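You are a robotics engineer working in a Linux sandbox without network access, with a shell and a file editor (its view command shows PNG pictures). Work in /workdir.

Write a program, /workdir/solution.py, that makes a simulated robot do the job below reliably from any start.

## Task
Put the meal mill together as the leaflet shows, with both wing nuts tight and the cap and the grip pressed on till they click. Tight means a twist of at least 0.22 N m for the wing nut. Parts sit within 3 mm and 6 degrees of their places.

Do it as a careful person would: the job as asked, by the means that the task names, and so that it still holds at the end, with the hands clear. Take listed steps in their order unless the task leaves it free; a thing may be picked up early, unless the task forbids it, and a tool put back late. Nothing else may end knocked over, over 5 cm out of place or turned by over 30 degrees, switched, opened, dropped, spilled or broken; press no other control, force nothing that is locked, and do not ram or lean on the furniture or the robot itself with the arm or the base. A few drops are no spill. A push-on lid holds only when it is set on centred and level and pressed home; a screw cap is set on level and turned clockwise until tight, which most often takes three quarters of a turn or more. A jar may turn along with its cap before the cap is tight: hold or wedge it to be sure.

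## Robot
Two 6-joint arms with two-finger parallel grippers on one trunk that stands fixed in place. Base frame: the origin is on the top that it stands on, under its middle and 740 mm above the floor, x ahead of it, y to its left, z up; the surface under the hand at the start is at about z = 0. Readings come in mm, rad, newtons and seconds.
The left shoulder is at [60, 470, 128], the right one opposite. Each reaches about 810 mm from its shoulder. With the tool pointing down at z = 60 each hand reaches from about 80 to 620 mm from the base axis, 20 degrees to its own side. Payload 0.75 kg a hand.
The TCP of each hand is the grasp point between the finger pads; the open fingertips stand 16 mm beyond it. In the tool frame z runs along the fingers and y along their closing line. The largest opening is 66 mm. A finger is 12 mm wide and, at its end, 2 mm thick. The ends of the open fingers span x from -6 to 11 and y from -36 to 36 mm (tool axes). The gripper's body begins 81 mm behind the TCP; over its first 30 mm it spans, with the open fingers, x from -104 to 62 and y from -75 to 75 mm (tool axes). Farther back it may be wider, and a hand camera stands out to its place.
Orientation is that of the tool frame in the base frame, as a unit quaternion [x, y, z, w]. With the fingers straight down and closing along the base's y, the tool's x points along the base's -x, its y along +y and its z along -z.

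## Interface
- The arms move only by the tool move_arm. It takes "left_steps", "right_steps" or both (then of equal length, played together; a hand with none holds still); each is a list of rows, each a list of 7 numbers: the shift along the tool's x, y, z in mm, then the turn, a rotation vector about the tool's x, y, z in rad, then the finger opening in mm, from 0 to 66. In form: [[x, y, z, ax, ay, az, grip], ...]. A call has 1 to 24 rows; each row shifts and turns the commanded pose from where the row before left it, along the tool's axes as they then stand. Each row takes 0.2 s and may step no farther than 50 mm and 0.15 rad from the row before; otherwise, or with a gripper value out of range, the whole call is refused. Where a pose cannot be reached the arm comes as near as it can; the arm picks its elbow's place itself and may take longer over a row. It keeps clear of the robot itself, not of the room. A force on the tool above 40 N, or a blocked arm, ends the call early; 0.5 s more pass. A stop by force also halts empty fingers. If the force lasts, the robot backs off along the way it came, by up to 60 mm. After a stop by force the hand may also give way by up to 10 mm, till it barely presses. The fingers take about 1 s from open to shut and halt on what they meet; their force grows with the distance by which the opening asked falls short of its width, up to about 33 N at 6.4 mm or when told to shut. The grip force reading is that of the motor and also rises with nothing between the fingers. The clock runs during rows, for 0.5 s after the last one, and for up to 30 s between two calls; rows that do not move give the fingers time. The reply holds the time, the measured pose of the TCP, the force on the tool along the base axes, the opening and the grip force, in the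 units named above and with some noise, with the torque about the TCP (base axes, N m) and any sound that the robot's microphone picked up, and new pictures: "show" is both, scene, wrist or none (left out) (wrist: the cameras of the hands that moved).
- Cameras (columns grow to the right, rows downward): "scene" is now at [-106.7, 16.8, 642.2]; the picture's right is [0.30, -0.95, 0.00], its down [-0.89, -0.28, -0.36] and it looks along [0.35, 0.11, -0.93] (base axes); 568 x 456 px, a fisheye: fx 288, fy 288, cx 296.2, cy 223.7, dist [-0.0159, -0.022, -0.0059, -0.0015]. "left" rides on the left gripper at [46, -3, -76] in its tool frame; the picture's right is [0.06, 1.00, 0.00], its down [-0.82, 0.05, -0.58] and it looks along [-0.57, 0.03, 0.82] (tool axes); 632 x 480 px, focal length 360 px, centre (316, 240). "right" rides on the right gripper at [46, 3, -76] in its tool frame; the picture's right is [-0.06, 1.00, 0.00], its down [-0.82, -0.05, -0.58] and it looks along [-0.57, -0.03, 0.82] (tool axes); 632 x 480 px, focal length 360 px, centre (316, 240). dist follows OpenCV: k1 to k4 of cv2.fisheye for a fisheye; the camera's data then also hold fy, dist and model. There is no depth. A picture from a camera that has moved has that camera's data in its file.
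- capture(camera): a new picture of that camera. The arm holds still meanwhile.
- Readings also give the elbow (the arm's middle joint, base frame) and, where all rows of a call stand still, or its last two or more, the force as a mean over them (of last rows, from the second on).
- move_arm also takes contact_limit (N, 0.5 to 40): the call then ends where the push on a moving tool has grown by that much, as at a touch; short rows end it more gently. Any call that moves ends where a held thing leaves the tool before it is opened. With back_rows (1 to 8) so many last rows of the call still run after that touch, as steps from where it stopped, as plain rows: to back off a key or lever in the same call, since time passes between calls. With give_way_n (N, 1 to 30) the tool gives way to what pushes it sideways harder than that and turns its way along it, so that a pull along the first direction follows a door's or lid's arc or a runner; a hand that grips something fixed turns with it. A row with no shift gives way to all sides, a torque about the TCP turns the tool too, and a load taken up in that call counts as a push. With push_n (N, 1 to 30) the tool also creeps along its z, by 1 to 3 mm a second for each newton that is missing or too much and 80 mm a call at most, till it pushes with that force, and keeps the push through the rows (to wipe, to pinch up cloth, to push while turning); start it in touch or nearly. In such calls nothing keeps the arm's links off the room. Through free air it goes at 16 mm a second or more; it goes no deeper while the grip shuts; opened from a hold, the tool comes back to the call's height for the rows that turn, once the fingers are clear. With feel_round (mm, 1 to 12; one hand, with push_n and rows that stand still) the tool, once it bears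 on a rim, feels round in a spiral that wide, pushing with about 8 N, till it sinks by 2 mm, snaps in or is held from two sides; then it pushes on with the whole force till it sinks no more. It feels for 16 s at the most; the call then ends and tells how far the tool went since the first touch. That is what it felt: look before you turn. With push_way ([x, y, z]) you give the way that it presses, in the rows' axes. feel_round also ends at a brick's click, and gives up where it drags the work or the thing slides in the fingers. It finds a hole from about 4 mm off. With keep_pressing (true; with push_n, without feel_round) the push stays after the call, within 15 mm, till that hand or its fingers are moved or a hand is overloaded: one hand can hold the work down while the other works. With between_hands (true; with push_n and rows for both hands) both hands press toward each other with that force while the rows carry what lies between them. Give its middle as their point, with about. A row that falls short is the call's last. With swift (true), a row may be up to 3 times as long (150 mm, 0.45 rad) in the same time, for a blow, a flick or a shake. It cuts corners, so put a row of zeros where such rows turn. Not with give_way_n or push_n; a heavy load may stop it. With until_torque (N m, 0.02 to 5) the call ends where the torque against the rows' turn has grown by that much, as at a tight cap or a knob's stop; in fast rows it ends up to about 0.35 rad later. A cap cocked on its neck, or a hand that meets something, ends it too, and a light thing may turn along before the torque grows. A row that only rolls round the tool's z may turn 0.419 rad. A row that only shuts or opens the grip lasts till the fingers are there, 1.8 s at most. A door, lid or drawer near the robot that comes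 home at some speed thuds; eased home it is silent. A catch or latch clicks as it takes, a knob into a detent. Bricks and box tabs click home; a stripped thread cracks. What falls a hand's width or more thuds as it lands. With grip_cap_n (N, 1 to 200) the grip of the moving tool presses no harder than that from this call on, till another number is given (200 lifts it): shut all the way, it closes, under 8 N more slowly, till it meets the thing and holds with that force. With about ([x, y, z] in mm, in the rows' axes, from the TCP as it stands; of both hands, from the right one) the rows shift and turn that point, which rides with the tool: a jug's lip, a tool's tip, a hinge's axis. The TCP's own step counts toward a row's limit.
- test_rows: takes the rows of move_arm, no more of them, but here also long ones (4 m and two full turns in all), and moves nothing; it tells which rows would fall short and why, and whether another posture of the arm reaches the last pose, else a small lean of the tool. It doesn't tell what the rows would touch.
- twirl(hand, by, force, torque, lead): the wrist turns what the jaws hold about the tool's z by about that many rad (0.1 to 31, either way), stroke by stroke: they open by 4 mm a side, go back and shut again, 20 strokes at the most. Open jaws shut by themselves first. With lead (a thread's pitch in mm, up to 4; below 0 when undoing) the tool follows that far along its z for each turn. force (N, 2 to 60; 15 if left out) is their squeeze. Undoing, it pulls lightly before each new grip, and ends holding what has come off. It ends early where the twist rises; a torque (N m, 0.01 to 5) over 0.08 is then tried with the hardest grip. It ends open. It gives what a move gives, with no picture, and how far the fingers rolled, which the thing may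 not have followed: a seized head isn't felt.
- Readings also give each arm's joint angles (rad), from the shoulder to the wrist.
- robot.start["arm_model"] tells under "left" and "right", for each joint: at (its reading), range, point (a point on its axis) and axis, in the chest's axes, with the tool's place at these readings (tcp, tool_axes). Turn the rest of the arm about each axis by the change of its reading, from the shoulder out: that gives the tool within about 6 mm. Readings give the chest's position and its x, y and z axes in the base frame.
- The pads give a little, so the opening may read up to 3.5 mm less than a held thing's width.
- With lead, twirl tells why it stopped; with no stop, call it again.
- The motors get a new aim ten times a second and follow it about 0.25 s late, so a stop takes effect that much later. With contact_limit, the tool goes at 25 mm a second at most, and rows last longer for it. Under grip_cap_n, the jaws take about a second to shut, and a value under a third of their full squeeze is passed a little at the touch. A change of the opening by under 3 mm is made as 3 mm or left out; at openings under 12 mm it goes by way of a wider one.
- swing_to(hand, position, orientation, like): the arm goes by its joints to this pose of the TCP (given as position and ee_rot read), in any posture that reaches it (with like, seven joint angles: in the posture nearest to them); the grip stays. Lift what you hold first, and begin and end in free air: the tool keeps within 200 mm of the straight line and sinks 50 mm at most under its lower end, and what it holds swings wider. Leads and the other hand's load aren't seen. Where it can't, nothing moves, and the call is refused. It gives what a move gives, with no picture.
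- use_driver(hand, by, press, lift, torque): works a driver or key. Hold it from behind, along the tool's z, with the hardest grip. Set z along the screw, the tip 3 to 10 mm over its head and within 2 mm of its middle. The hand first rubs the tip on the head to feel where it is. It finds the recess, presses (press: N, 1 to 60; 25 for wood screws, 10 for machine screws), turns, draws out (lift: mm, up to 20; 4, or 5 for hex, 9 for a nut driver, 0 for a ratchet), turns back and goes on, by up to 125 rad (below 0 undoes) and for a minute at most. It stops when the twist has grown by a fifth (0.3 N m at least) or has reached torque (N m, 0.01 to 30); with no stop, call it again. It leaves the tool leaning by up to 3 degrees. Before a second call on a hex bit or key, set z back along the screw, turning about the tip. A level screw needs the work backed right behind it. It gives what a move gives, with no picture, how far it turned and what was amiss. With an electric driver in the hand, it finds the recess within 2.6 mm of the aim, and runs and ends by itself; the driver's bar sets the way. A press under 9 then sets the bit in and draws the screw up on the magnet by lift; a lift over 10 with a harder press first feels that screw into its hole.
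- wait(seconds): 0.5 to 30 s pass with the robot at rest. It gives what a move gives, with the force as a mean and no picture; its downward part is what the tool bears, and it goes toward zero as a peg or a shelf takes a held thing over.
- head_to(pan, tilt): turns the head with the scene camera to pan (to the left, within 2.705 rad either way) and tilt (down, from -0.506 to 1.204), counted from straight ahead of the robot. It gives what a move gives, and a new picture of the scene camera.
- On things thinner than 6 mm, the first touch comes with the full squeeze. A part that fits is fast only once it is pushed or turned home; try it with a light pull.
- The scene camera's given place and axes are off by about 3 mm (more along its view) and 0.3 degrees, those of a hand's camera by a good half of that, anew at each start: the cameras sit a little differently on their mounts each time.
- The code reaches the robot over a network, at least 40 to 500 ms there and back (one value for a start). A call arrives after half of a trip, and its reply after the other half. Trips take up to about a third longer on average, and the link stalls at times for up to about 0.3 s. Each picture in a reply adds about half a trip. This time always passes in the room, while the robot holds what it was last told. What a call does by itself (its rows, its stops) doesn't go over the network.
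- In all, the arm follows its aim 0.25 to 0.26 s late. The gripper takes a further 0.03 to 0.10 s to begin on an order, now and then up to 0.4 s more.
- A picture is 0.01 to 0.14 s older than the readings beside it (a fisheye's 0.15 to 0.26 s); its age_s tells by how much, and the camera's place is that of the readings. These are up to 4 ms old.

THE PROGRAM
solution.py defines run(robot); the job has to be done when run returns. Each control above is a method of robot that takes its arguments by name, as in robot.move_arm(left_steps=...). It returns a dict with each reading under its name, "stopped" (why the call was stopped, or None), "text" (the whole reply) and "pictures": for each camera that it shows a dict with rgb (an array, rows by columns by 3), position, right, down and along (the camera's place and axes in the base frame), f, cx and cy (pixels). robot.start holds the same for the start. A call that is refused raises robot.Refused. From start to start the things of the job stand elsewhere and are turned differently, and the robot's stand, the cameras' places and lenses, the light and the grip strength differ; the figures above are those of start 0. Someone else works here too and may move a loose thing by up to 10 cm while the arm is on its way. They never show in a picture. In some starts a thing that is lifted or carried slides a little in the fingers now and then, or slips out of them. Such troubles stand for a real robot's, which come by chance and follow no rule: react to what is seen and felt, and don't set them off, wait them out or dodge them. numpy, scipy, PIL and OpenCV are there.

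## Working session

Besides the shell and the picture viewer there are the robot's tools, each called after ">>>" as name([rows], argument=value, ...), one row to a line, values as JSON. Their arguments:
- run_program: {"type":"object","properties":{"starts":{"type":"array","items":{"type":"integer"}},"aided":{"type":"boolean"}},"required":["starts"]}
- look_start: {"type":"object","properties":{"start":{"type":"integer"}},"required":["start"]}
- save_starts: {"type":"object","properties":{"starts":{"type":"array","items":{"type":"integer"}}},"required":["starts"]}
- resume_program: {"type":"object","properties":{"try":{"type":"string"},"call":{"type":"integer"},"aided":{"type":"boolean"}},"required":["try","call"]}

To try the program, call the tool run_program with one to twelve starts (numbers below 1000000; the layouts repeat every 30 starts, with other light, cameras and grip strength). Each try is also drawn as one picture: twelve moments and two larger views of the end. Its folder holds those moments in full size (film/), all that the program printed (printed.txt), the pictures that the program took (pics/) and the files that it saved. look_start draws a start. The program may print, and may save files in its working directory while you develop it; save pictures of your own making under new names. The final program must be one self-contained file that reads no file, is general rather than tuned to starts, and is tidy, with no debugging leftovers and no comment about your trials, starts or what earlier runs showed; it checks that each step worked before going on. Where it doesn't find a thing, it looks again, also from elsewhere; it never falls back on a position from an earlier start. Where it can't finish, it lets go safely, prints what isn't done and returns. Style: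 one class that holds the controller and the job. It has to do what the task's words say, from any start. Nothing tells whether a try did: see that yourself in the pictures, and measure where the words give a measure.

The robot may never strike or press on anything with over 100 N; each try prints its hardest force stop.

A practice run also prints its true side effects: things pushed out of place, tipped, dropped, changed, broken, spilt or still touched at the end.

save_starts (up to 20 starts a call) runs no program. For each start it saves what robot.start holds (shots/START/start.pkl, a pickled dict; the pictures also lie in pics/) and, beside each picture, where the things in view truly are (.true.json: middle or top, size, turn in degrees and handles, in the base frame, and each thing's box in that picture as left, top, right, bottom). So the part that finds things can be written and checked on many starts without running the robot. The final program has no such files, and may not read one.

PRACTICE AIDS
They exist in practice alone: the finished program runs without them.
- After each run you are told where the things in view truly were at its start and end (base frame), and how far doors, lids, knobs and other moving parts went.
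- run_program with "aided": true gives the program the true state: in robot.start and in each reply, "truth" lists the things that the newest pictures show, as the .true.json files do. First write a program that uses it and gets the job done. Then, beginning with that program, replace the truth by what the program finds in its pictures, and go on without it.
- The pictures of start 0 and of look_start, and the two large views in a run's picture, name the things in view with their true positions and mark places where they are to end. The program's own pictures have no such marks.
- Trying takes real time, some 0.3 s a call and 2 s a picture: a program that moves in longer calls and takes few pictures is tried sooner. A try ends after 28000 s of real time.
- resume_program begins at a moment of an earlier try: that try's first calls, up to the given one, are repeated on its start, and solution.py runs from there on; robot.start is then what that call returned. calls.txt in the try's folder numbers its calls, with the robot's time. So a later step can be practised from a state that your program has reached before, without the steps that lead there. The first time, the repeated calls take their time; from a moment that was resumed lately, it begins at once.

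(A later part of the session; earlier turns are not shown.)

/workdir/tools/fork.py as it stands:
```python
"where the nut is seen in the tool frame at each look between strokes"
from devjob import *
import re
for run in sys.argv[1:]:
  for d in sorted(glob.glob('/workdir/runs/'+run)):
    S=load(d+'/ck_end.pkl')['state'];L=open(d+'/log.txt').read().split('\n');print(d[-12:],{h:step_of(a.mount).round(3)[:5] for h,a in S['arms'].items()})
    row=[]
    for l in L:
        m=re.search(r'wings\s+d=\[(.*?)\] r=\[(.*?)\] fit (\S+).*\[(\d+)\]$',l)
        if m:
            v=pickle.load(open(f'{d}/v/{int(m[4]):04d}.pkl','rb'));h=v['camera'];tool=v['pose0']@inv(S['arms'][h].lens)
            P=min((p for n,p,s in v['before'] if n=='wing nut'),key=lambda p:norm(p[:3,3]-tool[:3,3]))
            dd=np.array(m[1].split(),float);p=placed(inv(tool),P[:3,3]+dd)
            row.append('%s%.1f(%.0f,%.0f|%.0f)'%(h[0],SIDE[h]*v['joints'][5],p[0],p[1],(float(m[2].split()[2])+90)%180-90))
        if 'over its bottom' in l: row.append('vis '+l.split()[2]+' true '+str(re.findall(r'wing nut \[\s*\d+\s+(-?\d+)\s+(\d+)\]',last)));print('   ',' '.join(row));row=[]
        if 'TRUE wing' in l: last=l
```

```bash
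cd /workdir && export OMP_NUM_THREADS=1 OPENBLAS_NUM_THREADS=1 && cp build/solution.py solution.py; cd tools && python fork.py '044_*' | cut -c1-330; cd ..; for s in 88 59; do echo == $s; sed -n '/^STAGE 10/,$p' runs/044_start$s/log.txt | grep -E "stroke|tight|TRUE wing|over lean|FAILED|CRASH|\[[0-9]+ move" | sed -E 's/ fit .*//; s/r=\[[^]]*\]//; s/; the commanded.*//; s/ +/ /g; s/TRUE|wing nut//g' | cut -c1-250 | awk '/^ *\[ ?340/{printf " ->%s",$0;next}{printf "\n%s",$0}'; echo; done
```

```text
/044_start59 {'left': array([-0.57, -0.76,  1.21,  0.  , -0.  ]), 'right': array([ 1.  , -0.33, -3.94,  0.  , -0.01])}
    r-0.0(-2,0|0) r2.4(0,0|-2) r2.4(-1,0|0) r2.4(0,0|-1) r2.4(-1,-0|0) r2.4(-2,0|1) r2.4(-3,1|1) r2.4(-3,-0|2) r2.4(-1,-1|-2) r2.4(-2,-1|1) r2.4(-2,1|3) r2.4(-2,-0|-0) r0.3(-0,1|4) vis -2.2 true [('-6', '206')]
    r-0.1(-2,-0|0) r2.4(-1,0|-1) r2.4(-1,-0|-3) r2.4(-1,-1|-1) r2.4(-1,-1|-4) r2.4(-2,0|0) r2.4(-1,1|0) r2.4(-1,1|2) r2.4(-1,1|1) r2.4(-1,1|0) r2.4(-1,1|3) r2.4(-1,1|2) r2.4(-1,1|1) vis -2.8 true [('-154', '205'), ('-6', '206')]
    r-0.1(-1,1|0) vis -1.8 true [('-154', '205'), ('-6', '205')]
/044_start88 {'left': array([-2.58,  2.13,  6.37,  0.  , -0.  ]), 'right': array([ 0.34,  0.1 ,  2.31, -0.  , -0.  ])}
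    l-0.0(2,-3|0) l2.4(2,2|7) l2.4(1,-2|6) l2.4(1,-1|4) l2.4(1,-2|5) l2.4(1,-1|7) l2.4(1,-2|4) l2.4(1,-2|4) l2.4(1,-2|5) l2.4(2,-2|4) l2.4(2,-1|7) l2.4(2,-2|5) l1.4(3,-4|8) vis -0.4 true [('44', '206')]
    r0.1(-0,1|0) r2.4(1,0|5) r2.4(0,0|5) r2.4(2,-0|5) r2.4(0,-2|-1) r2.4(0,-1|-2) r2.4(-0,-2|-1) r2.4(1,-1|-1) r2.4(0,-2|0) r2.4(-0,-2|-2) r2.4(-0,-1|5) r2.4(-0,-1|6) r2.4(1,-0|6) vis -2.1 true [('-104', '205'), ('44', '206')]
    l-0.0(4,-1|-0) l2.4(-17,27|-18) vis -2.0 true [('-104', '205'), ('44', '205')]
    l-0.0(3,-2|0) vis -1.6 true [('-104', '205'), ('44', '205')]
== 88

 118 over lean 4 miss 0.2 d=[ 0.1 0.2 -0.3] 
 124 stroke -0.75..2.70 twist 0.12 [] turns 0.43 d=[2. 2. 3.5]  ->   [340 44 212] y-164 t0
 133 stroke -1.29..2.69 twist 0.17 [] turns 0.93 d=[-0.7 0.8 5. ]  ->   [340 44 212] y16 t0
 142 stroke -1.28..2.69 twist 0.06 [] turns 1.43 d=[0.5 0.5 0. ]  ->   [340 44 211] y-166 t0
 151 stroke -1.25..2.68 twist 0.15 [] turns 1.93 d=[-0.5 0.8 0. ]  ->   [340 44 211] y15 t0
 160 stroke -1.28..2.69 twist 0.11 [] turns 2.43 d=[-0.4 1. 1.9]  ->   [340 44 210] y-163 t0
 169 stroke -1.31..2.69 twist 0.11 [] turns 2.93 d=[-0.9 0.5 -1. ]  ->   [340 44 209] y14 t0
 178 stroke -1.26..2.69 twist 0.09 [] turns 3.43 d=[-0.5 0.6 -3.9]  ->   [340 44 209] y-166 t0
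 187 stroke -1.25..2.69 twist 0.15 [] turns 3.93 d=[-0.3 0.6 -2. ]  ->   [340 44 208] y15 t0
 196 stroke -1.26..2.68 twist 0.10 [] turns 4.43 d=[-0.9 0.4 -3. ]  ->   [340 44 207] y-165 t0
 205 stroke -1.27..2.68 twist 0.07 [] turns 4.93 d=[-1.3 0.6 -1.2]  ->   [340 44 207] y17 t0
 214 stroke -1.31..2.68 twist 0.10 [] turns 5.43 d=[-1.1 0.3 -0.5]  ->   [340 44 206] y-164 t0
 222 stroke -1.28..1.74 twist 0.07 [] turns 5.78 d=[-2.1 -1.1 1.4]  ->   [340 44 206] y72 t0 ->   [340 44 206] y72 t0
 tight True most 36.12831551628262
 [243 move_arm] stopped in row 4 (left hand): the held thing left the tool
 331 over lean 0 miss 0.6 d=[ 0.5 -0.3 0.4] 
 336 stroke -0.57..2.69 twist 0.12 [] turns 0.40 d=[-2.6 -0.6 2. ]  ->   [ 340 -104 212] y-49 t0 ;  [340 44 206] y72 t0
 345 stroke -1.27..2.69 twist 0.13 [] turns 0.90 d=[-2.9 -0.2 4.1]  ->   [ 340 -104 212] y131 t0 ;  [340 44 206] y72 t0
 354 stroke -1.27..2.69 twist 0.12 [] turns 1.40 d=[-1.1 -2.1 1.1]  ->   [ 340 -104 211] y-49 t0 ;  [340 44 206] y72 t0
 363 stroke -1.27..2.69 twist 0.10 [] turns 1.90 d=[ 0.6 -1.9 0.5]  ->   [ 340 -104 210] y125 t0 ;  [340 44 206] y72 t0
 372 stroke -1.17..2.69 twist 0.09 [] turns 2.40 d=[ 0.5 -1.1 -1.1]  ->   [ 340 -104 210] y-55 t0 ;  [340 44 206] y72 t0
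 381 stroke -1.15..2.69 twist 0.10 [] turns 2.90 d=[ 0.5 -1.3 -0.6]  ->   [ 340 -104 209] y125 t0 ;  [340 44 206] y72 t0
 390 stroke -1.17..2.70 twist 0.12 [] turns 3.40 d=[ 0.5 -1. -0.4]  ->   [ 340 -104 208] y-56 t0 ;  [340 44 206] y72 t0
 399 stroke -1.15..2.68 twist 0.12 [] turns 3.90 d=[ 0.7 -1.7 -1.5]  ->   [ 340 -104 208] y127 t0 ;  [340 44 206] y72 t0
 408 stroke -1.19..2.68 twist 0.11 [] turns 4.40 d=[ 0.8 -0.9 -0.3]  ->   [ 340 -104 207] y-56 t0 ;  [340 44 206] y72 t0
 417 stroke -1.14..2.68 twist 0.09 [] turns 4.90 d=[-0.9 -1.2 1.5]  ->   [ 340 -104 207] y132 t0 ;  [340 44 206] y72 t0
 426 stroke -1.28..2.68 twist 0.10 [] turns 5.40 d=[-0.8 -1.6 1. ]  ->   [ 340 -104 206] y-47 t0 ;  [340 44 206] y72 t0
 435 stroke -1.29..2.68 twist 0.11 [] turns 5.90 d=[-0.1 -2.3 0.6]  ->   [ 340 -104 205] y133 t0 ;  [340 44 206] y72 t0
 [442 move_arm] stopped in row 21 (right hand): the torque grew by the amount asked
 455 stroke -1.31..0.33 twist 0.90 [0.02 0.21 0.28 0.32 0.35 0.38 0.37 0.39 0.42 0.39 0.44 0.28 0.9 ] turns 6.03 d=[1.8 0. 0.6] 
 [456 move_arm] stopped in row 3 (right hand): the held thing left the tool ->   [ 340 -104 205] y91 t0 ;  [340 44 206] y72 t0 ->   [ 340 -104 205] y91 t0 ;  [340 44 206] y72 t0
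 tight True most inf
 471 over lean 4 miss 1.0 d=[-0.2 -1. 0.9] 
 477 stroke -2.27..2.69 twist 0.12 [] turns 6.43 d=[17.2 16.5 4.3]  ->   [ 340 -104 205] y91 t0 ;  [340 44 205] y-8 t0 ->   [ 340 -104 205] y91 t0 ;  [340 44 205] y-8 t0
 tight False most inf
 489 over lean 4 miss 0.5 d=[-0.2 -0.5 -0.3] 
 [493 move_arm] stopped in row 15 (left hand): the torque grew by the amount asked
 502 stroke -0.87..0.22 twist 0.72 [-0. 0.35 0.39 0.41 0.4 0.43 0.37 0.47 0.72] turns 6.54 d=[-1.7 -2.9 1.3]  ->   [ 340 -104 205] y91 t0 ;  [340 44 205] y-15 t0 ->   [ 340 -104 205] y91 t0 ;  [340 44 205] y-15 t0
 tight True most inf
== 59

 130 over lean 4 miss 0.7 d=[-0.1 -0.2 1.5] 
 136 stroke -1.86..2.69 twist 0.11 [] turns 0.61 d=[-0.7 -2.3 4.5] 
   [290 -6 212] y126 t0
 145 stroke -1.15..2.69 twist 0.12 [] turns 1.11 d=[-1.5 -0.2 3.4] 
   [290 -6 212] y-52 t0
 154 stroke -1.19..2.69 twist 0.13 [] turns 1.61 d=[-0.7 -1.8 1.8] 
   [290 -6 211] y127 t0
 163 stroke -1.16..2.69 twist 0.10 [] turns 2.11 d=[ 0. -1.1 -0.9] 
   [290 -6 210] y-52 t0
 172 stroke -1.19..2.69 twist 0.13 [] turns 2.61 d=[-0.7 -0.2 -0.9] 
   [290 -6 210] y129 t0
 181 stroke -1.20..2.69 twist 0.13 [] turns 3.11 d=[-0.3 -1.2 -0.4] 
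   [290 -6 209] y-52 t0
 190 stroke -1.19..2.69 twist 0.16 [] turns 3.61 d=[-0. -1.7 -0.1] 
   [290 -6 208] y129 t0
 199 stroke -1.21..2.68 twist 0.13 [] turns 4.11 d=[ 0.5 -0.9 -0.4] 
   [290 -6 208] y-54 t0
 208 stroke -1.14..2.68 twist 0.13 [] turns 4.61 d=[ 0.3 -2. 0.5] 
   [290 -6 207] y130 t0
 217 stroke -1.21..2.67 twist 0.10 [] turns 5.11 d=[-0.6 -1.4 1. ] 
   [290 -6 207] y-48 t0
 226 stroke -1.25..2.67 twist 0.13 [] turns 5.60 d=[ 0.2 -1.3 -0.6] 
   [290 -6 206] y129 t0
 234 stroke -1.20..0.62 twist 0.15 [] turns 5.78 d=[ 1.2 -1.3 -0.8] 
   [290 -6 206] y71 t0
   [290 -6 206] y71 t0
 tight True most 36.12831551628262
 289 over lean 0 miss 0.7 d=[-0.6 -0.4 -0. ] 
 294 stroke -0.16..2.69 twist 0.10 [] turns 0.34 d=[-0.1 -1.2 -3. ] 
   [ 290 -154 212] y-63 t0 ;  [290 -6 206] y71 t0
 303 stroke -1.16..2.69 twist 0.15 [] turns 0.84 d=[ 0.5 -1.4 -3.7] 
   [ 290 -154 212] y115 t0 ;  [290 -6 206] y71 t0
 312 stroke -1.13..2.69 twist 0.17 [] turns 1.34 d=[-0.1 -1.1 -1.6] 
   [ 290 -154 211] y-64 t0 ;  [290 -6 206] y71 t0
 321 stroke -1.16..2.69 twist 0.15 [] turns 1.84 d=[ 0.7 -1.1 -1. ] 
   [ 290 -154 210] y113 t0 ;  [290 -6 206] y71 t0
 330 stroke -1.10..2.70 twist 0.10 [] turns 2.34 d=[-0.5 -1.4 -1.2] 
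   [ 290 -154 210] y-63 t0 ;  [290 -6 206] y71 t0
 339 stroke -1.17..2.70 twist 0.11 [] turns 2.84 d=[-0.4 -1.1 -1.1] 
   [ 290 -154 209] y118 t0 ;  [290 -6 206] y71 t0
 348 stroke -1.18..2.70 twist 0.15 [] turns 3.34 d=[-0.6 -1.8 -1. ] 
   [ 290 -154 209] y-61 t0 ;  [290 -6 206] y71 t0
 357 stroke -1.21..2.70 twist 0.13 [] turns 3.84 d=[-0.6 -1.2 -0.5] 
   [ 290 -154 208] y119 t0 ;  [290 -6 206] y71 t0
 366 stroke -1.19..2.70 twist 0.13 [] turns 4.34 d=[-0.1 -1.5 -0.4] 
   [ 290 -154 207] y-62 t0 ;  [290 -6 206] y71 t0
 375 stroke -1.18..2.69 twist 0.15 [] turns 4.84 d=[-0.5 -1.2 -0.2] 
   [ 290 -154 207] y120 t0 ;  [290 -6 206] y71 t0
 384 stroke -1.22..2.69 twist 0.13 [] turns 5.34 d=[-0.3 -1.4 -0.2] 
   [ 290 -154 206] y-60 t0 ;  [290 -6 206] y71 t0
 393 stroke -1.22..2.70 twist 0.17 [] turns 5.84 d=[-0.6 -1.4 -0.3] 
   [ 290 -154 205] y118 t0 ;  [290 -6 206] y71 t0
 [400 move_arm] stopped in row 24 (right hand): the torque grew by the amount asked
 411 stroke -1.19..0.66 twist 0.58 [-0.05 0.22 0.38 0.38 0.38 0.4 0.42 0.43 0.44 0.43 0.58] turns 6.01 d=[ 0.8 -2. -0.2] 
   [ 290 -154 205] y59 t0 ;  [290 -6 206] y71 t0
   [ 290 -154 205] y59 t0 ;  [290 -6 206] y71 t0
 tight True most inf
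 422 over lean 6 miss 0.4 d=[-0. -0.2 -0.3] 
 [427 move_arm] stopped in row 12 (right hand): the torque grew by the amount asked
 429 stroke -0.19..2.13 twist 0.68 [0.28 0.68] turns 6.02 d=[-0.3 -1.7 1.9] 
 [430 move_arm] stopped in row 3 (right hand): the held thing left the tool
   [ 290 -154 205] y59 t0 ;  [290 -6 205] y-14 t0
   [ 290 -154 205] y59 t0 ;  [290 -6 205] y-14 t0
 tight True most inf
```

```bash
cd /workdir && export OMP_NUM_THREADS=1 OPENBLAS_NUM_THREADS=1 && python tools/build.py | grep -v lathe; cp build/solution.py solution.py && cp solution.py build/solution_045.py && grep -n -E "^(import|from) |self\.report|self\.peek|# dev|open\(" solution.py; python -c "import solution; print('imports ok')"; diff build/solution_040.py solution.py | grep -c '^[<>]'
```

```text
unused globals ['run']
no such attribute set() never used {'__init__', 'run'}
lines 2595 long []
7:from collections import Counter
8:from contextlib import suppress
9:from itertools import islice, product
10:from types import SimpleNamespace as Record
12:import cv2
13:import numpy as np
14:from numpy import pi, radians
15:from numpy.linalg import inv, norm
16:from scipy.ndimage import percentile_filter
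17:from scipy.optimize import least_squares
18:from scipy.sparse.csgraph import dijkstra
19:from scipy.spatial import ConvexHull, cKDTree
20:from scipy.spatial.transform import Rotation
imports ok
59
```

```bash
cd /workdir; cmp solution.py build/solution_045.py && echo same; wc solution.py; python -c "import solution; print('ok')"; grep -n "open(\|truth\|cfg\|imwrite\|\.save" solution.py | head
```

```text
same
  2595  16272 136997 solution.py
ok
```

>>> run_program(starts=[200,201,202,203])

```text
start 200: the program ran to its end; ended at 3147 s after 1341 calls; force stops 0; side effects: none; picture: runs/045_start200/film.png
truly, at the start (base frame, mm): meal pan middle [548.0, 30.0, 17.0], turned 70.0 degrees; mill shaft middle [157.0, 138.0, 104.0], turned -85.0 degrees; cone burr middle [224.0, -207.0, 17.0], turned -129.0 degrees; ring burr middle [290.0, -325.0, 14.0], turned -23.0 degrees; feed worm middle [385.0, -140.0, 16.0], turned -1.0 degrees; hopper middle [410.0, 236.0, 33.0], turned -94.0 degrees; spacer middle [452.0, 415.0, 10.0], turned -67.0 degrees; spacer middle [164.0, 231.0, 10.0], turned 122.0 degrees; bridge middle [480.0, -123.0, 17.0], turned -113.0 degrees; bush middle [198.0, -63.0, 11.0], turned 29.0 degrees; setting ring middle [212.0, -407.0, 7.0], turned -176.0 degrees; crank middle [252.0, -124.0, 23.0], turned -166.0 degrees; wing nut middle [308.0, 341.0, 10.0], turned -67.0 degrees; wing nut middle [184.0, 405.0, 8.0], turned 102.0 degrees; crank grip middle [327.0, 484.0, 15.0], turned 70.0 degrees; shaft cap middle [358.0, -243.0, 10.0], turned -64.0 degrees
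truly, at the end (base frame, mm): meal pan middle [321.0, 21.0, 25.0], turned -90.0 degrees; ring burr middle [340.0, 20.0, 94.0], turned 89.0 degrees; feed worm middle [340.0, 20.0, 130.0], turned -91.0 degrees; hopper middle [341.0, 21.0, 132.0], turned 90.0 degrees; bridge middle [341.0, 21.0, 190.0], turned -90.0 degrees; bush middle [340.0, 20.0, 196.0], turned -46.0 degrees; setting ring middle [340.0, 20.0, 214.0], turned -1.0 degrees; crank middle [341.0, -36.0, 238.0], turned -90.0 degrees; wing nut middle [340.0, -54.0, 205.0], turned -19.0 degrees; wing nut middle [340.0, 94.0, 205.0], turned 77.0 degrees; crank grip middle [341.0, -94.0, 254.0], turned 106.0 degrees; shaft cap middle [341.0, 19.0, 247.0], turned 14.0 degrees; peg board middle [263.0, 282.0, 10.0], turned -83.0 degrees; leaflet middle [600.0, 390.0, 133.0], turned -93.0 degrees; maize tin middle [610.0, -450.0, 88.0], turned -102.0 degrees
The meal mill is put together.

start 201: the program ran to its end; ended at 3569 s after 1507 calls; force stops 0; side effects: none; picture: runs/045_start201/film.png
truly, at the start (base frame, mm): meal pan middle [346.0, -299.0, 17.0], turned 167.0 degrees; mill shaft middle [136.0, 28.0, 104.0], turned -108.0 degrees; cone burr middle [147.0, -582.0, 17.0], turned 67.0 degrees; ring burr middle [105.0, -329.0, 14.0], turned 67.0 degrees; feed worm middle [161.0, -160.0, 16.0], turned -82.0 degrees; hopper middle [411.0, 63.0, 33.0], turned -89.0 degrees; spacer middle [406.0, 291.0, 10.0], turned -172.0 degrees; spacer middle [167.0, 289.0, 10.0], turned 0.0 degrees; bridge middle [538.0, -250.0, 17.0], turned -63.0 degrees; bush middle [211.0, -234.0, 11.0], turned -49.0 degrees; setting ring middle [653.0, -330.0, 7.0], turned 34.0 degrees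; crank middle [424.0, -460.0, 23.0], turned -65.0 degrees; wing nut middle [154.0, 222.0, 8.0], turned 36.0 degrees; wing nut middle [455.0, 231.0, 8.0], turned 140.0 degrees; crank grip middle [310.0, 318.0, 15.0], turned 103.0 degrees; shaft cap middle [242.0, -512.0, 10.0], turned -48.0 degrees
truly, at the end (base frame, mm): meal pan middle [322.0, -128.0, 25.0], turned -90.0 degrees; mill shaft middle [341.0, -131.0, 150.0], turned -179.0 degrees; ring burr middle [340.0, -129.0, 94.0], turned 91.0 degrees; feed worm middle [341.0, -131.0, 130.0], turned 86.0 degrees; hopper middle [340.0, -129.0, 132.0], turned -89.0 degrees; spacer middle [340.0, -204.0, 175.0], turned 65.0 degrees; bridge middle [341.0, -131.0, 190.0], turned 90.0 degrees; bush middle [341.0, -132.0, 196.0], turned -24.0 degrees; setting ring middle [341.0, -132.0, 214.0], turned 76.0 degrees; crank middle [342.0, -189.0, 238.0], turned -89.0 degrees; wing nut middle [340.0, -56.0, 205.0], turned 26.0 degrees; wing nut middle [340.0, -204.0, 205.0], turned 35.0 degrees; crank grip middle [343.0, -246.0, 254.0], turned 23.0 degrees; shaft cap middle [342.0, -133.0, 247.0], turned -5.0 degrees; peg board middle [255.0, 200.0, 10.0], turned -90.0 degrees
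the cone burr has slipped out of the right hand
The meal mill is put together.

start 202: the program ran to its end; ended at 3116 s after 1290 calls; force stops 0; side effects: none; picture: runs/045_start202/film.png
truly, at the start (base frame, mm): meal pan middle [293.0, -60.0, 17.0], turned 4.0 degrees; mill shaft middle [169.0, 331.0, 104.0], turned -81.0 degrees; cone burr middle [216.0, 76.0, 17.0], turned 91.0 degrees; ring burr middle [202.0, -183.0, 14.0], turned -62.0 degrees; feed worm middle [317.0, 48.0, 16.0], turned 63.0 degrees; hopper middle [578.0, 156.0, 33.0], turned -98.0 degrees; spacer middle [310.0, 423.0, 10.0], turned -125.0 degrees; bridge middle [474.0, -59.0, 17.0], turned -82.0 degrees; bush middle [226.0, 285.0, 11.0], turned 159.0 degrees; setting ring middle [126.0, 100.0, 7.0], turned -106.0 degrees; crank middle [407.0, 355.0, 23.0], turned 47.0 degrees; wing nut middle [304.0, 590.0, 8.0], turned -134.0 degrees; wing nut middle [390.0, 450.0, 8.0], turned 83.0 degrees; shaft cap middle [588.0, 22.0, 10.0], turned 44.0 degrees; peg board middle [255.0, 500.0, 10.0], turned -90.0 degrees; shaft block middle [173.0, 302.0, 13.0], turned -81.0 degrees
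truly, at the end (base frame, mm): meal pan middle [322.0, 168.0, 25.0], turned -90.0 degrees; ring burr middle [340.0, 170.0, 94.0], turned 91.0 degrees; feed worm middle [341.0, 170.0, 130.0], turned 85.0 degrees; hopper middle [340.0, 169.0, 132.0], turned -90.0 degrees; bridge middle [341.0, 170.0, 190.0], turned -90.0 degrees; setting ring middle [342.0, 169.0, 214.0], turned -171.0 degrees; crank middle [342.0, 113.0, 238.0], turned -90.0 degrees; wing nut middle [340.0, 244.0, 205.0], turned 3.0 degrees; wing nut middle [340.0, 96.0, 205.0], turned 12.0 degrees; crank grip middle [341.0, 56.0, 254.0], turned 88.0 degrees; shaft cap middle [342.0, 169.0, 247.0], turned -32.0 degrees; peg board middle [255.0, 500.0, 10.0], turned -90.0 degrees; shaft block middle [173.0, 304.0, 13.0], turned -81.0 degrees; leaflet middle [599.0, 530.0, 133.0], turned -88.0 degrees
the hopper has slipped out of the left hand
The meal mill is put together.

start 203: the program ran to its end; ended at 3292 s after 1384 calls; force stops 0; side effects: none; picture: runs/045_start203/film.png
truly, at the start (base frame, mm): meal pan middle [310.0, -218.0, 17.0], turned -82.0 degrees; mill shaft middle [309.0, 194.0, 104.0], turned -113.0 degrees; cone burr middle [200.0, 48.0, 17.0], turned -118.0 degrees; ring burr middle [141.0, -43.0, 14.0], turned 148.0 degrees; feed worm middle [353.0, -394.0, 16.0], turned -97.0 degrees; hopper middle [538.0, -38.0, 33.0], turned -2.0 degrees; spacer middle [270.0, 71.0, 10.0], turned 51.0 degrees; spacer middle [386.0, 413.0, 10.0], turned -167.0 degrees; bridge middle [441.0, -292.0, 17.0], turned -64.0 degrees; bush middle [157.0, 297.0, 11.0], turned 122.0 degrees; setting ring middle [191.0, -209.0, 7.0], turned -144.0 degrees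; crank middle [179.0, -338.0, 23.0], turned 157.0 degrees; wing nut middle [450.0, 115.0, 8.0], turned 77.0 degrees; wing nut middle [382.0, 253.0, 8.0], turned -86.0 degrees; crank grip middle [222.0, 414.0, 15.0], turned -144.0 degrees; shaft cap middle [503.0, -145.0, 10.0], turned -105.0 degrees
truly, at the end (base frame, mm): meal pan middle [322.0, -31.0, 25.0], turned -90.0 degrees; mill shaft middle [341.0, -31.0, 150.0], turned -91.0 degrees; ring burr middle [340.0, -29.0, 94.0], turned -90.0 degrees; feed worm middle [341.0, -31.0, 130.0], turned 174.0 degrees; hopper middle [340.0, -30.0, 132.0], turned -90.0 degrees; spacer middle [340.0, 44.0, 175.0], turned 142.0 degrees; spacer middle [340.0, -104.0, 175.0], turned -141.0 degrees; bridge middle [341.0, -30.0, 190.0], turned 90.0 degrees; bush middle [342.0, -31.0, 196.0], turned 157.0 degrees; setting ring middle [342.0, -32.0, 214.0], turned -100.0 degrees; crank middle [342.0, -88.0, 238.0], turned -91.0 degrees; wing nut middle [340.0, -104.0, 205.0], turned 39.0 degrees; wing nut middle [340.0, 44.0, 205.0], turned -52.0 degrees; crank grip middle [341.0, -145.0, 254.0], turned 133.0 degrees; shaft cap middle [343.0, -32.0, 247.0], turned -147.0 degrees; peg board middle [255.0, 300.0, 10.0], turned -90.0 degrees
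The meal mill is put together.
```

```bash
cd /workdir; ls runs | tail -8; for s in 200 201 202 203; do echo == $s; cat runs/045_start$s/printed.txt; tail -2 runs/045_start$s/calls.txt | cut -c1-200; done
```

```text
043_start163
043_start88
044_start59
044_start88
045_start200
045_start201
045_start202
045_start203
== 200
The meal mill is put together.
1340 3145.8 s move_arm
1341 3146.8 s move_arm
== 201
the cone burr has slipped out of the right hand
The meal mill is put together.
1506 3565.2 s move_arm
1507 3568.9 s move_arm
== 202
the hopper has slipped out of the left hand
The meal mill is put together.
1289 3115.1 s move_arm
1290 3116.0 s move_arm
== 203
The meal mill is put together.
1383 3287.0 s swing_to
1384 3291.9 s move_arm
```

View /workdir/runs/045_start200/film.png

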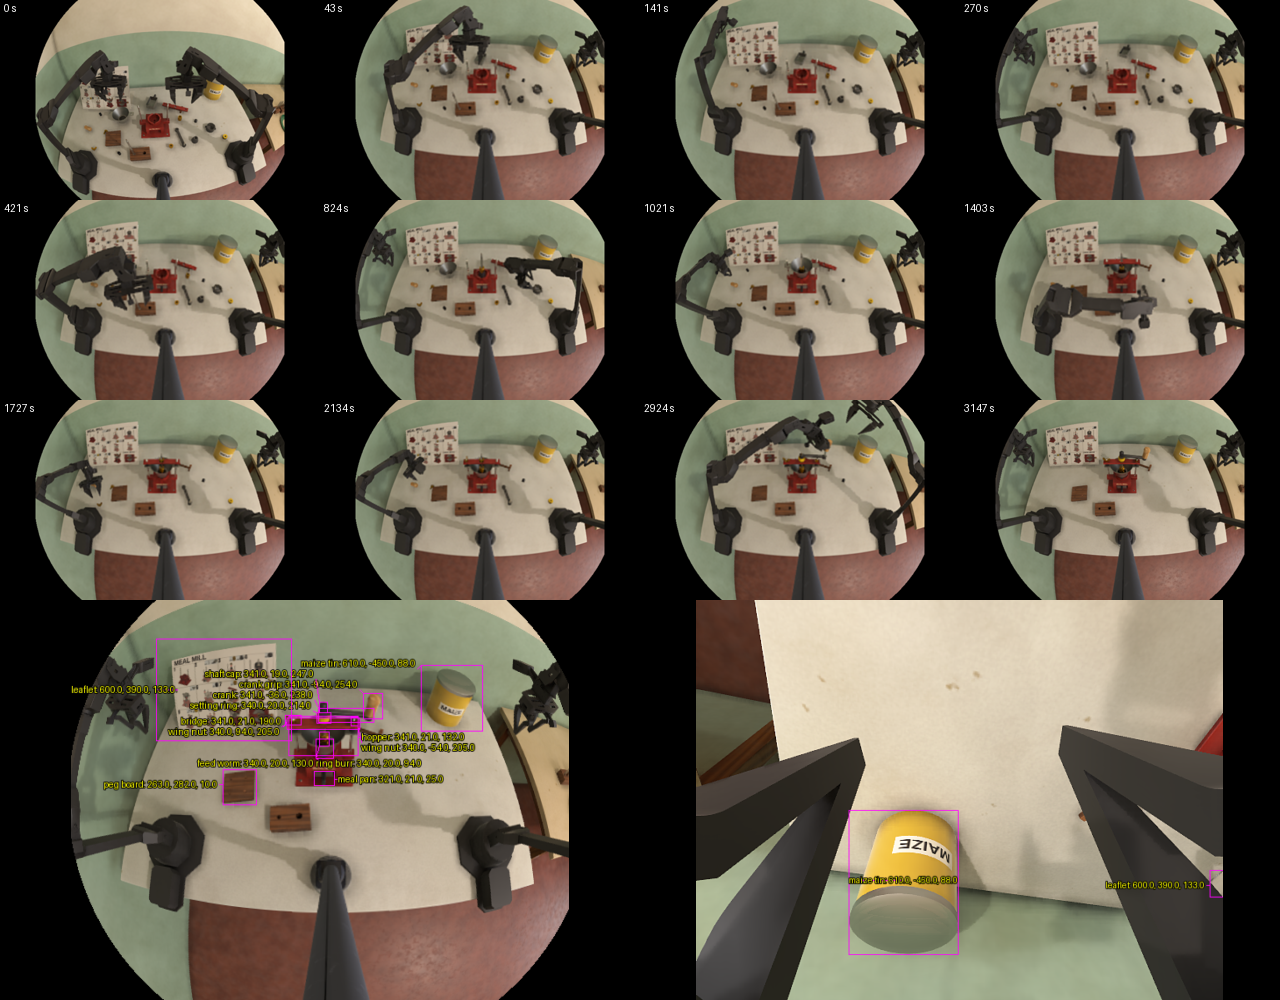

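View /workdir/runs/045_start202/film.png

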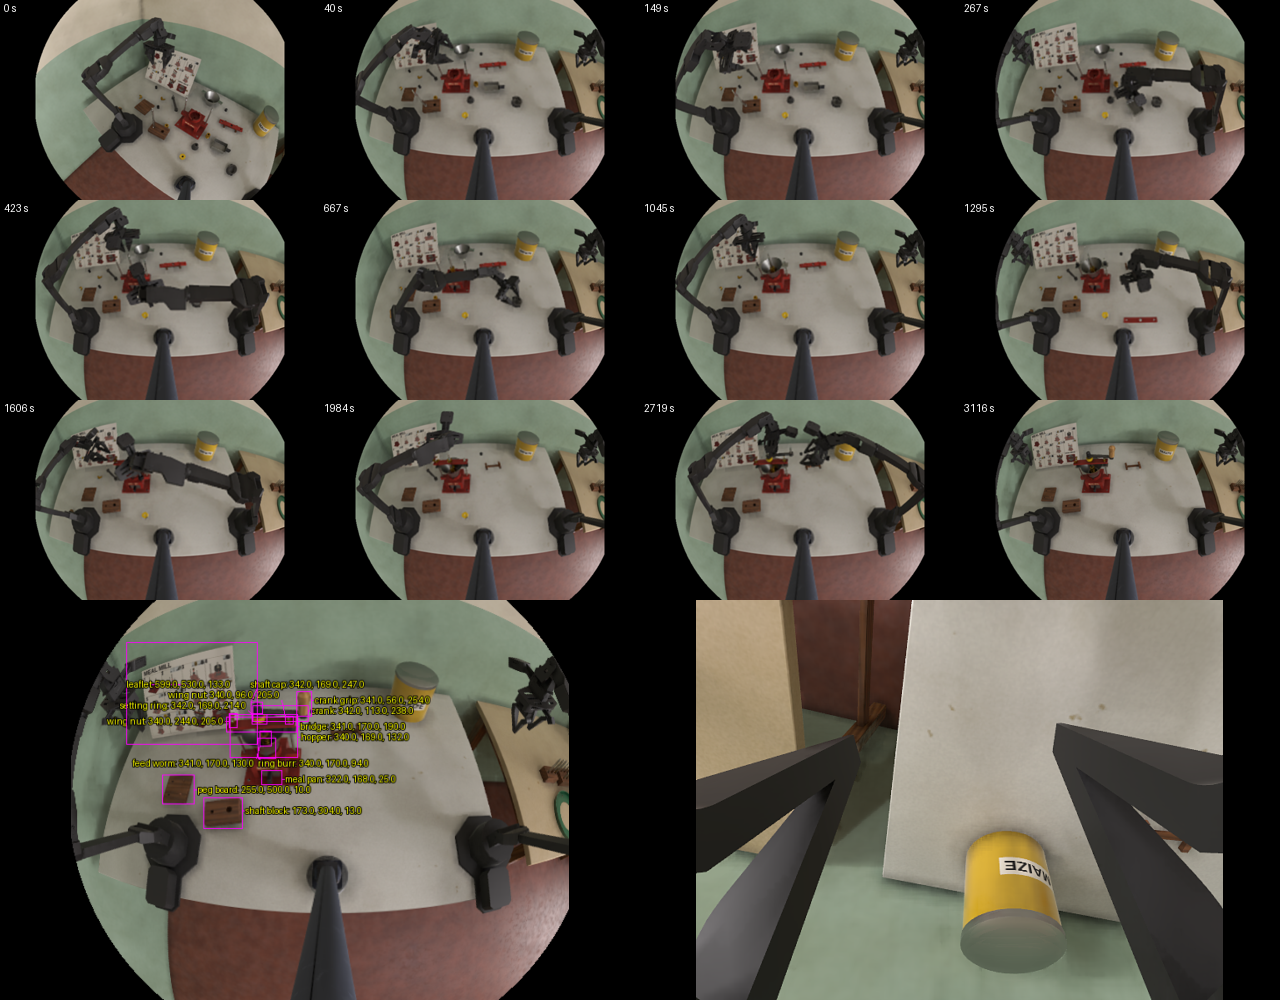

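```bash
cd /workdir; cmp solution.py build/solution_045.py && echo same
```

```text
same
```

View /workdir/runs/045_start201/film.png

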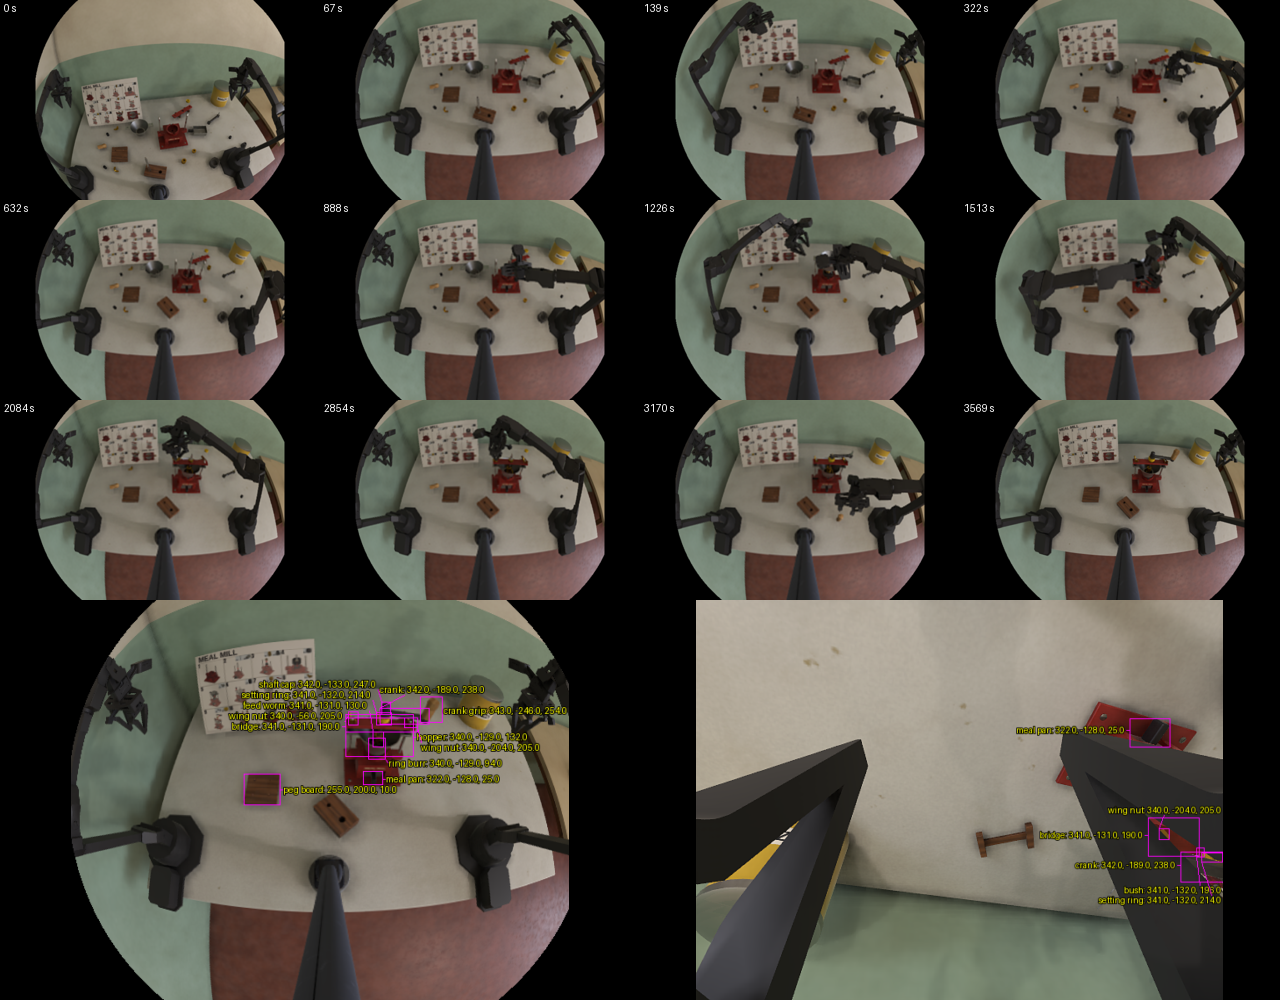

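View /workdir/runs/045_start203/film.png

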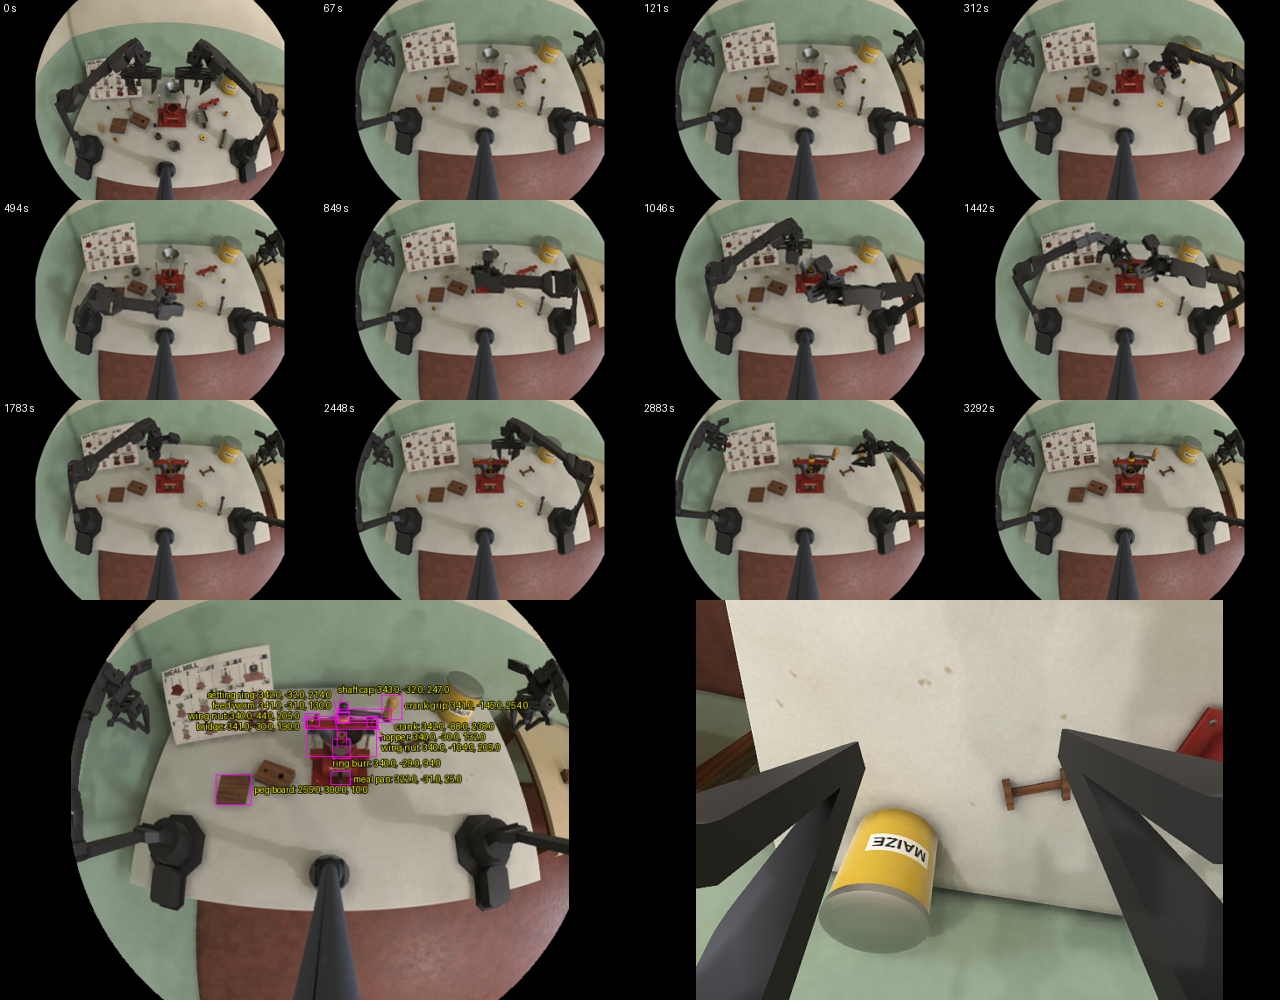

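```bash
cd /workdir; ls runs/045_start201 runs/045_start201/film; cat /tmp/capt.py; python /tmp/capt.py 045_start201 300 700 | head -80; cat tools/pics.py
```

```text
runs/045_start201:
calls.txt
film
film.png
pics
printed.txt
solution.py

runs/045_start201/film:
00_0s.png
01_67s.png
02_139s.png
03_322s.png
04_632s.png
05_888s.png
06_1226s.png
07_1513s.png
08_2084s.png
09_2854s.png
10_3170s.png
11_3569s.png
import glob,os,sys,json
run=sys.argv[1];a,b=float(sys.argv[2]),float(sys.argv[3])
calls=[l.split() for l in open(f'/workdir/runs/{run}/calls.txt')]
caps=[c for c in calls if c[3] in('capture','head_to')]
fs=sorted([os.path.basename(f)[:-4] for f in glob.glob(f'/workdir/runs/{run}/pics/*.png')],key=lambda f:int(f.split('_')[0]))[3:]
last=0
for c,f in zip(caps,fs):
    if a<float(c[1])<b: 
        j=json.load(open(f'/workdir/runs/{run}/pics/{f}.json'));print(c[0],'(+%d)'%(int(c[0])-last),c[1],f,[round(x) for x in j['position']],end=' | ')
    last=int(c[0])
109 (+6) 314.1 137_right [362, -221, 138] | 115 (+6) 322.6 144_right [361, -214, 134] | 117 (+2) 328.2 146_right [500, -348, 144] | 123 (+6) 342.9 153_right [583, -387, 233] | 125 (+2) 347.6 155_right [433, -303, 161] | 130 (+5) 359.8 160_right [536, -410, 145] | 135 (+5) 366.3 166_right [538, -414, 142] | 140 (+5) 378.4 171_right [200, -126, 118] | 156 (+16) 402.6 189_right [303, -125, 119] | 159 (+3) 406.2 192_right [308, -128, 156] | 164 (+5) 425.1 198_left [233, 94, 333] | 167 (+3) 433.7 201_left [92, -74, 347] | 174 (+7) 456.9 209_right [163, 57, 250] | 179 (+5) 463.6 214_right [167, 63, 249] | 183 (+4) 472.4 218_right [350, -138, 330] | 185 (+2) 479.9 221_left [471, 110, 147] | 188 (+3) 489.0 224_left [141, 54, 155] | 191 (+3) 498.3 227_right [374, -142, 319] | 193 (+2) 501.7 229_left [140, 55, 153] | 196 (+3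) 510.9 233_left [468, 105, 159] | 202 (+6) 524.4 239_right [385, -151, 319] | 205 (+3) 528.1 242_left [469, 108, 154] | 208 (+3) 536.1 246_left [142, 55, 157] | 219 (+11) 554.5 257_right [386, -150, 293] | 222 (+3) 559.9 260_right [389, -155, 378] | 224 (+2) 564.2 262_left [279, 79, 189] | 229 (+5) 580.8 268_right [110, -538, 215] | 232 (+3) 588.1 271_right [297, -549, 153] | 237 (+5) 608.7 277_right [180, -623, 129] | 246 (+9) 624.3 286_right [177, -498, 323] | 249 (+3) 632.5 290_right [-9, -711, 276] | 252 (+3) 643.4 293_right [398, -596, 229] | 255 (+3) 653.4 296_right [125, -530, 213] | 258 (+3) 661.1 299_right [292, -630, 153] | 261 (+3) 671.5 303_right [113, -540, 214] | 264 (+3) 679.4 306_right [136, -732, 155] | 269 (+5) 698.3 311_right [166, -618, 122] | "pics.py RUN n n ... : montage of a run's own pictures -> view/a.png"
import cv2,glob,numpy as np,sys
ims=[]
for n in sys.argv[2:]:
    f=glob.glob('/workdir/runs/%s/pics/%03d_*.png'%(sys.argv[1],int(n)))[0]
    im=cv2.resize(cv2.imread(f),(632,480));cv2.putText(im,f.split('/')[-1],(5,20),0,0.6,(0,255,255),2);ims.append(im)
w=min(3,len(ims))
while len(ims)%w: ims.append(ims[0]*0)
o=np.vstack([np.hstack(ims[i:i+w]) for i in range(0,len(ims),w)])
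cv2.imwrite('/workdir/view/a.png',cv2.resize(o,None,fx=0.75,fy=0.75,interpolation=cv2.INTER_AREA))
```

```bash
cd /workdir; python tools/pics.py 045_start201 198 201 209 214 218 224 | cat; python - <<'E'
import cv2,numpy as np
ims=[cv2.imread('/workdir/runs/045_start201/film/'+f) for f in ('02_139s.png','03_322s.png','04_632s.png','11_3569s.png')]
print([i.shape for i in ims])
o=np.hstack([cv2.resize(i[200:320,230:350],None,fx=3,fy=3,interpolation=cv2.INTER_CUBIC) for i in ims])
cv2.imwrite('/workdir/view/b.png',o)
E
```

```text
[(400, 640, 3), (400, 640, 3), (400, 640, 3), (400, 640, 3)]
```

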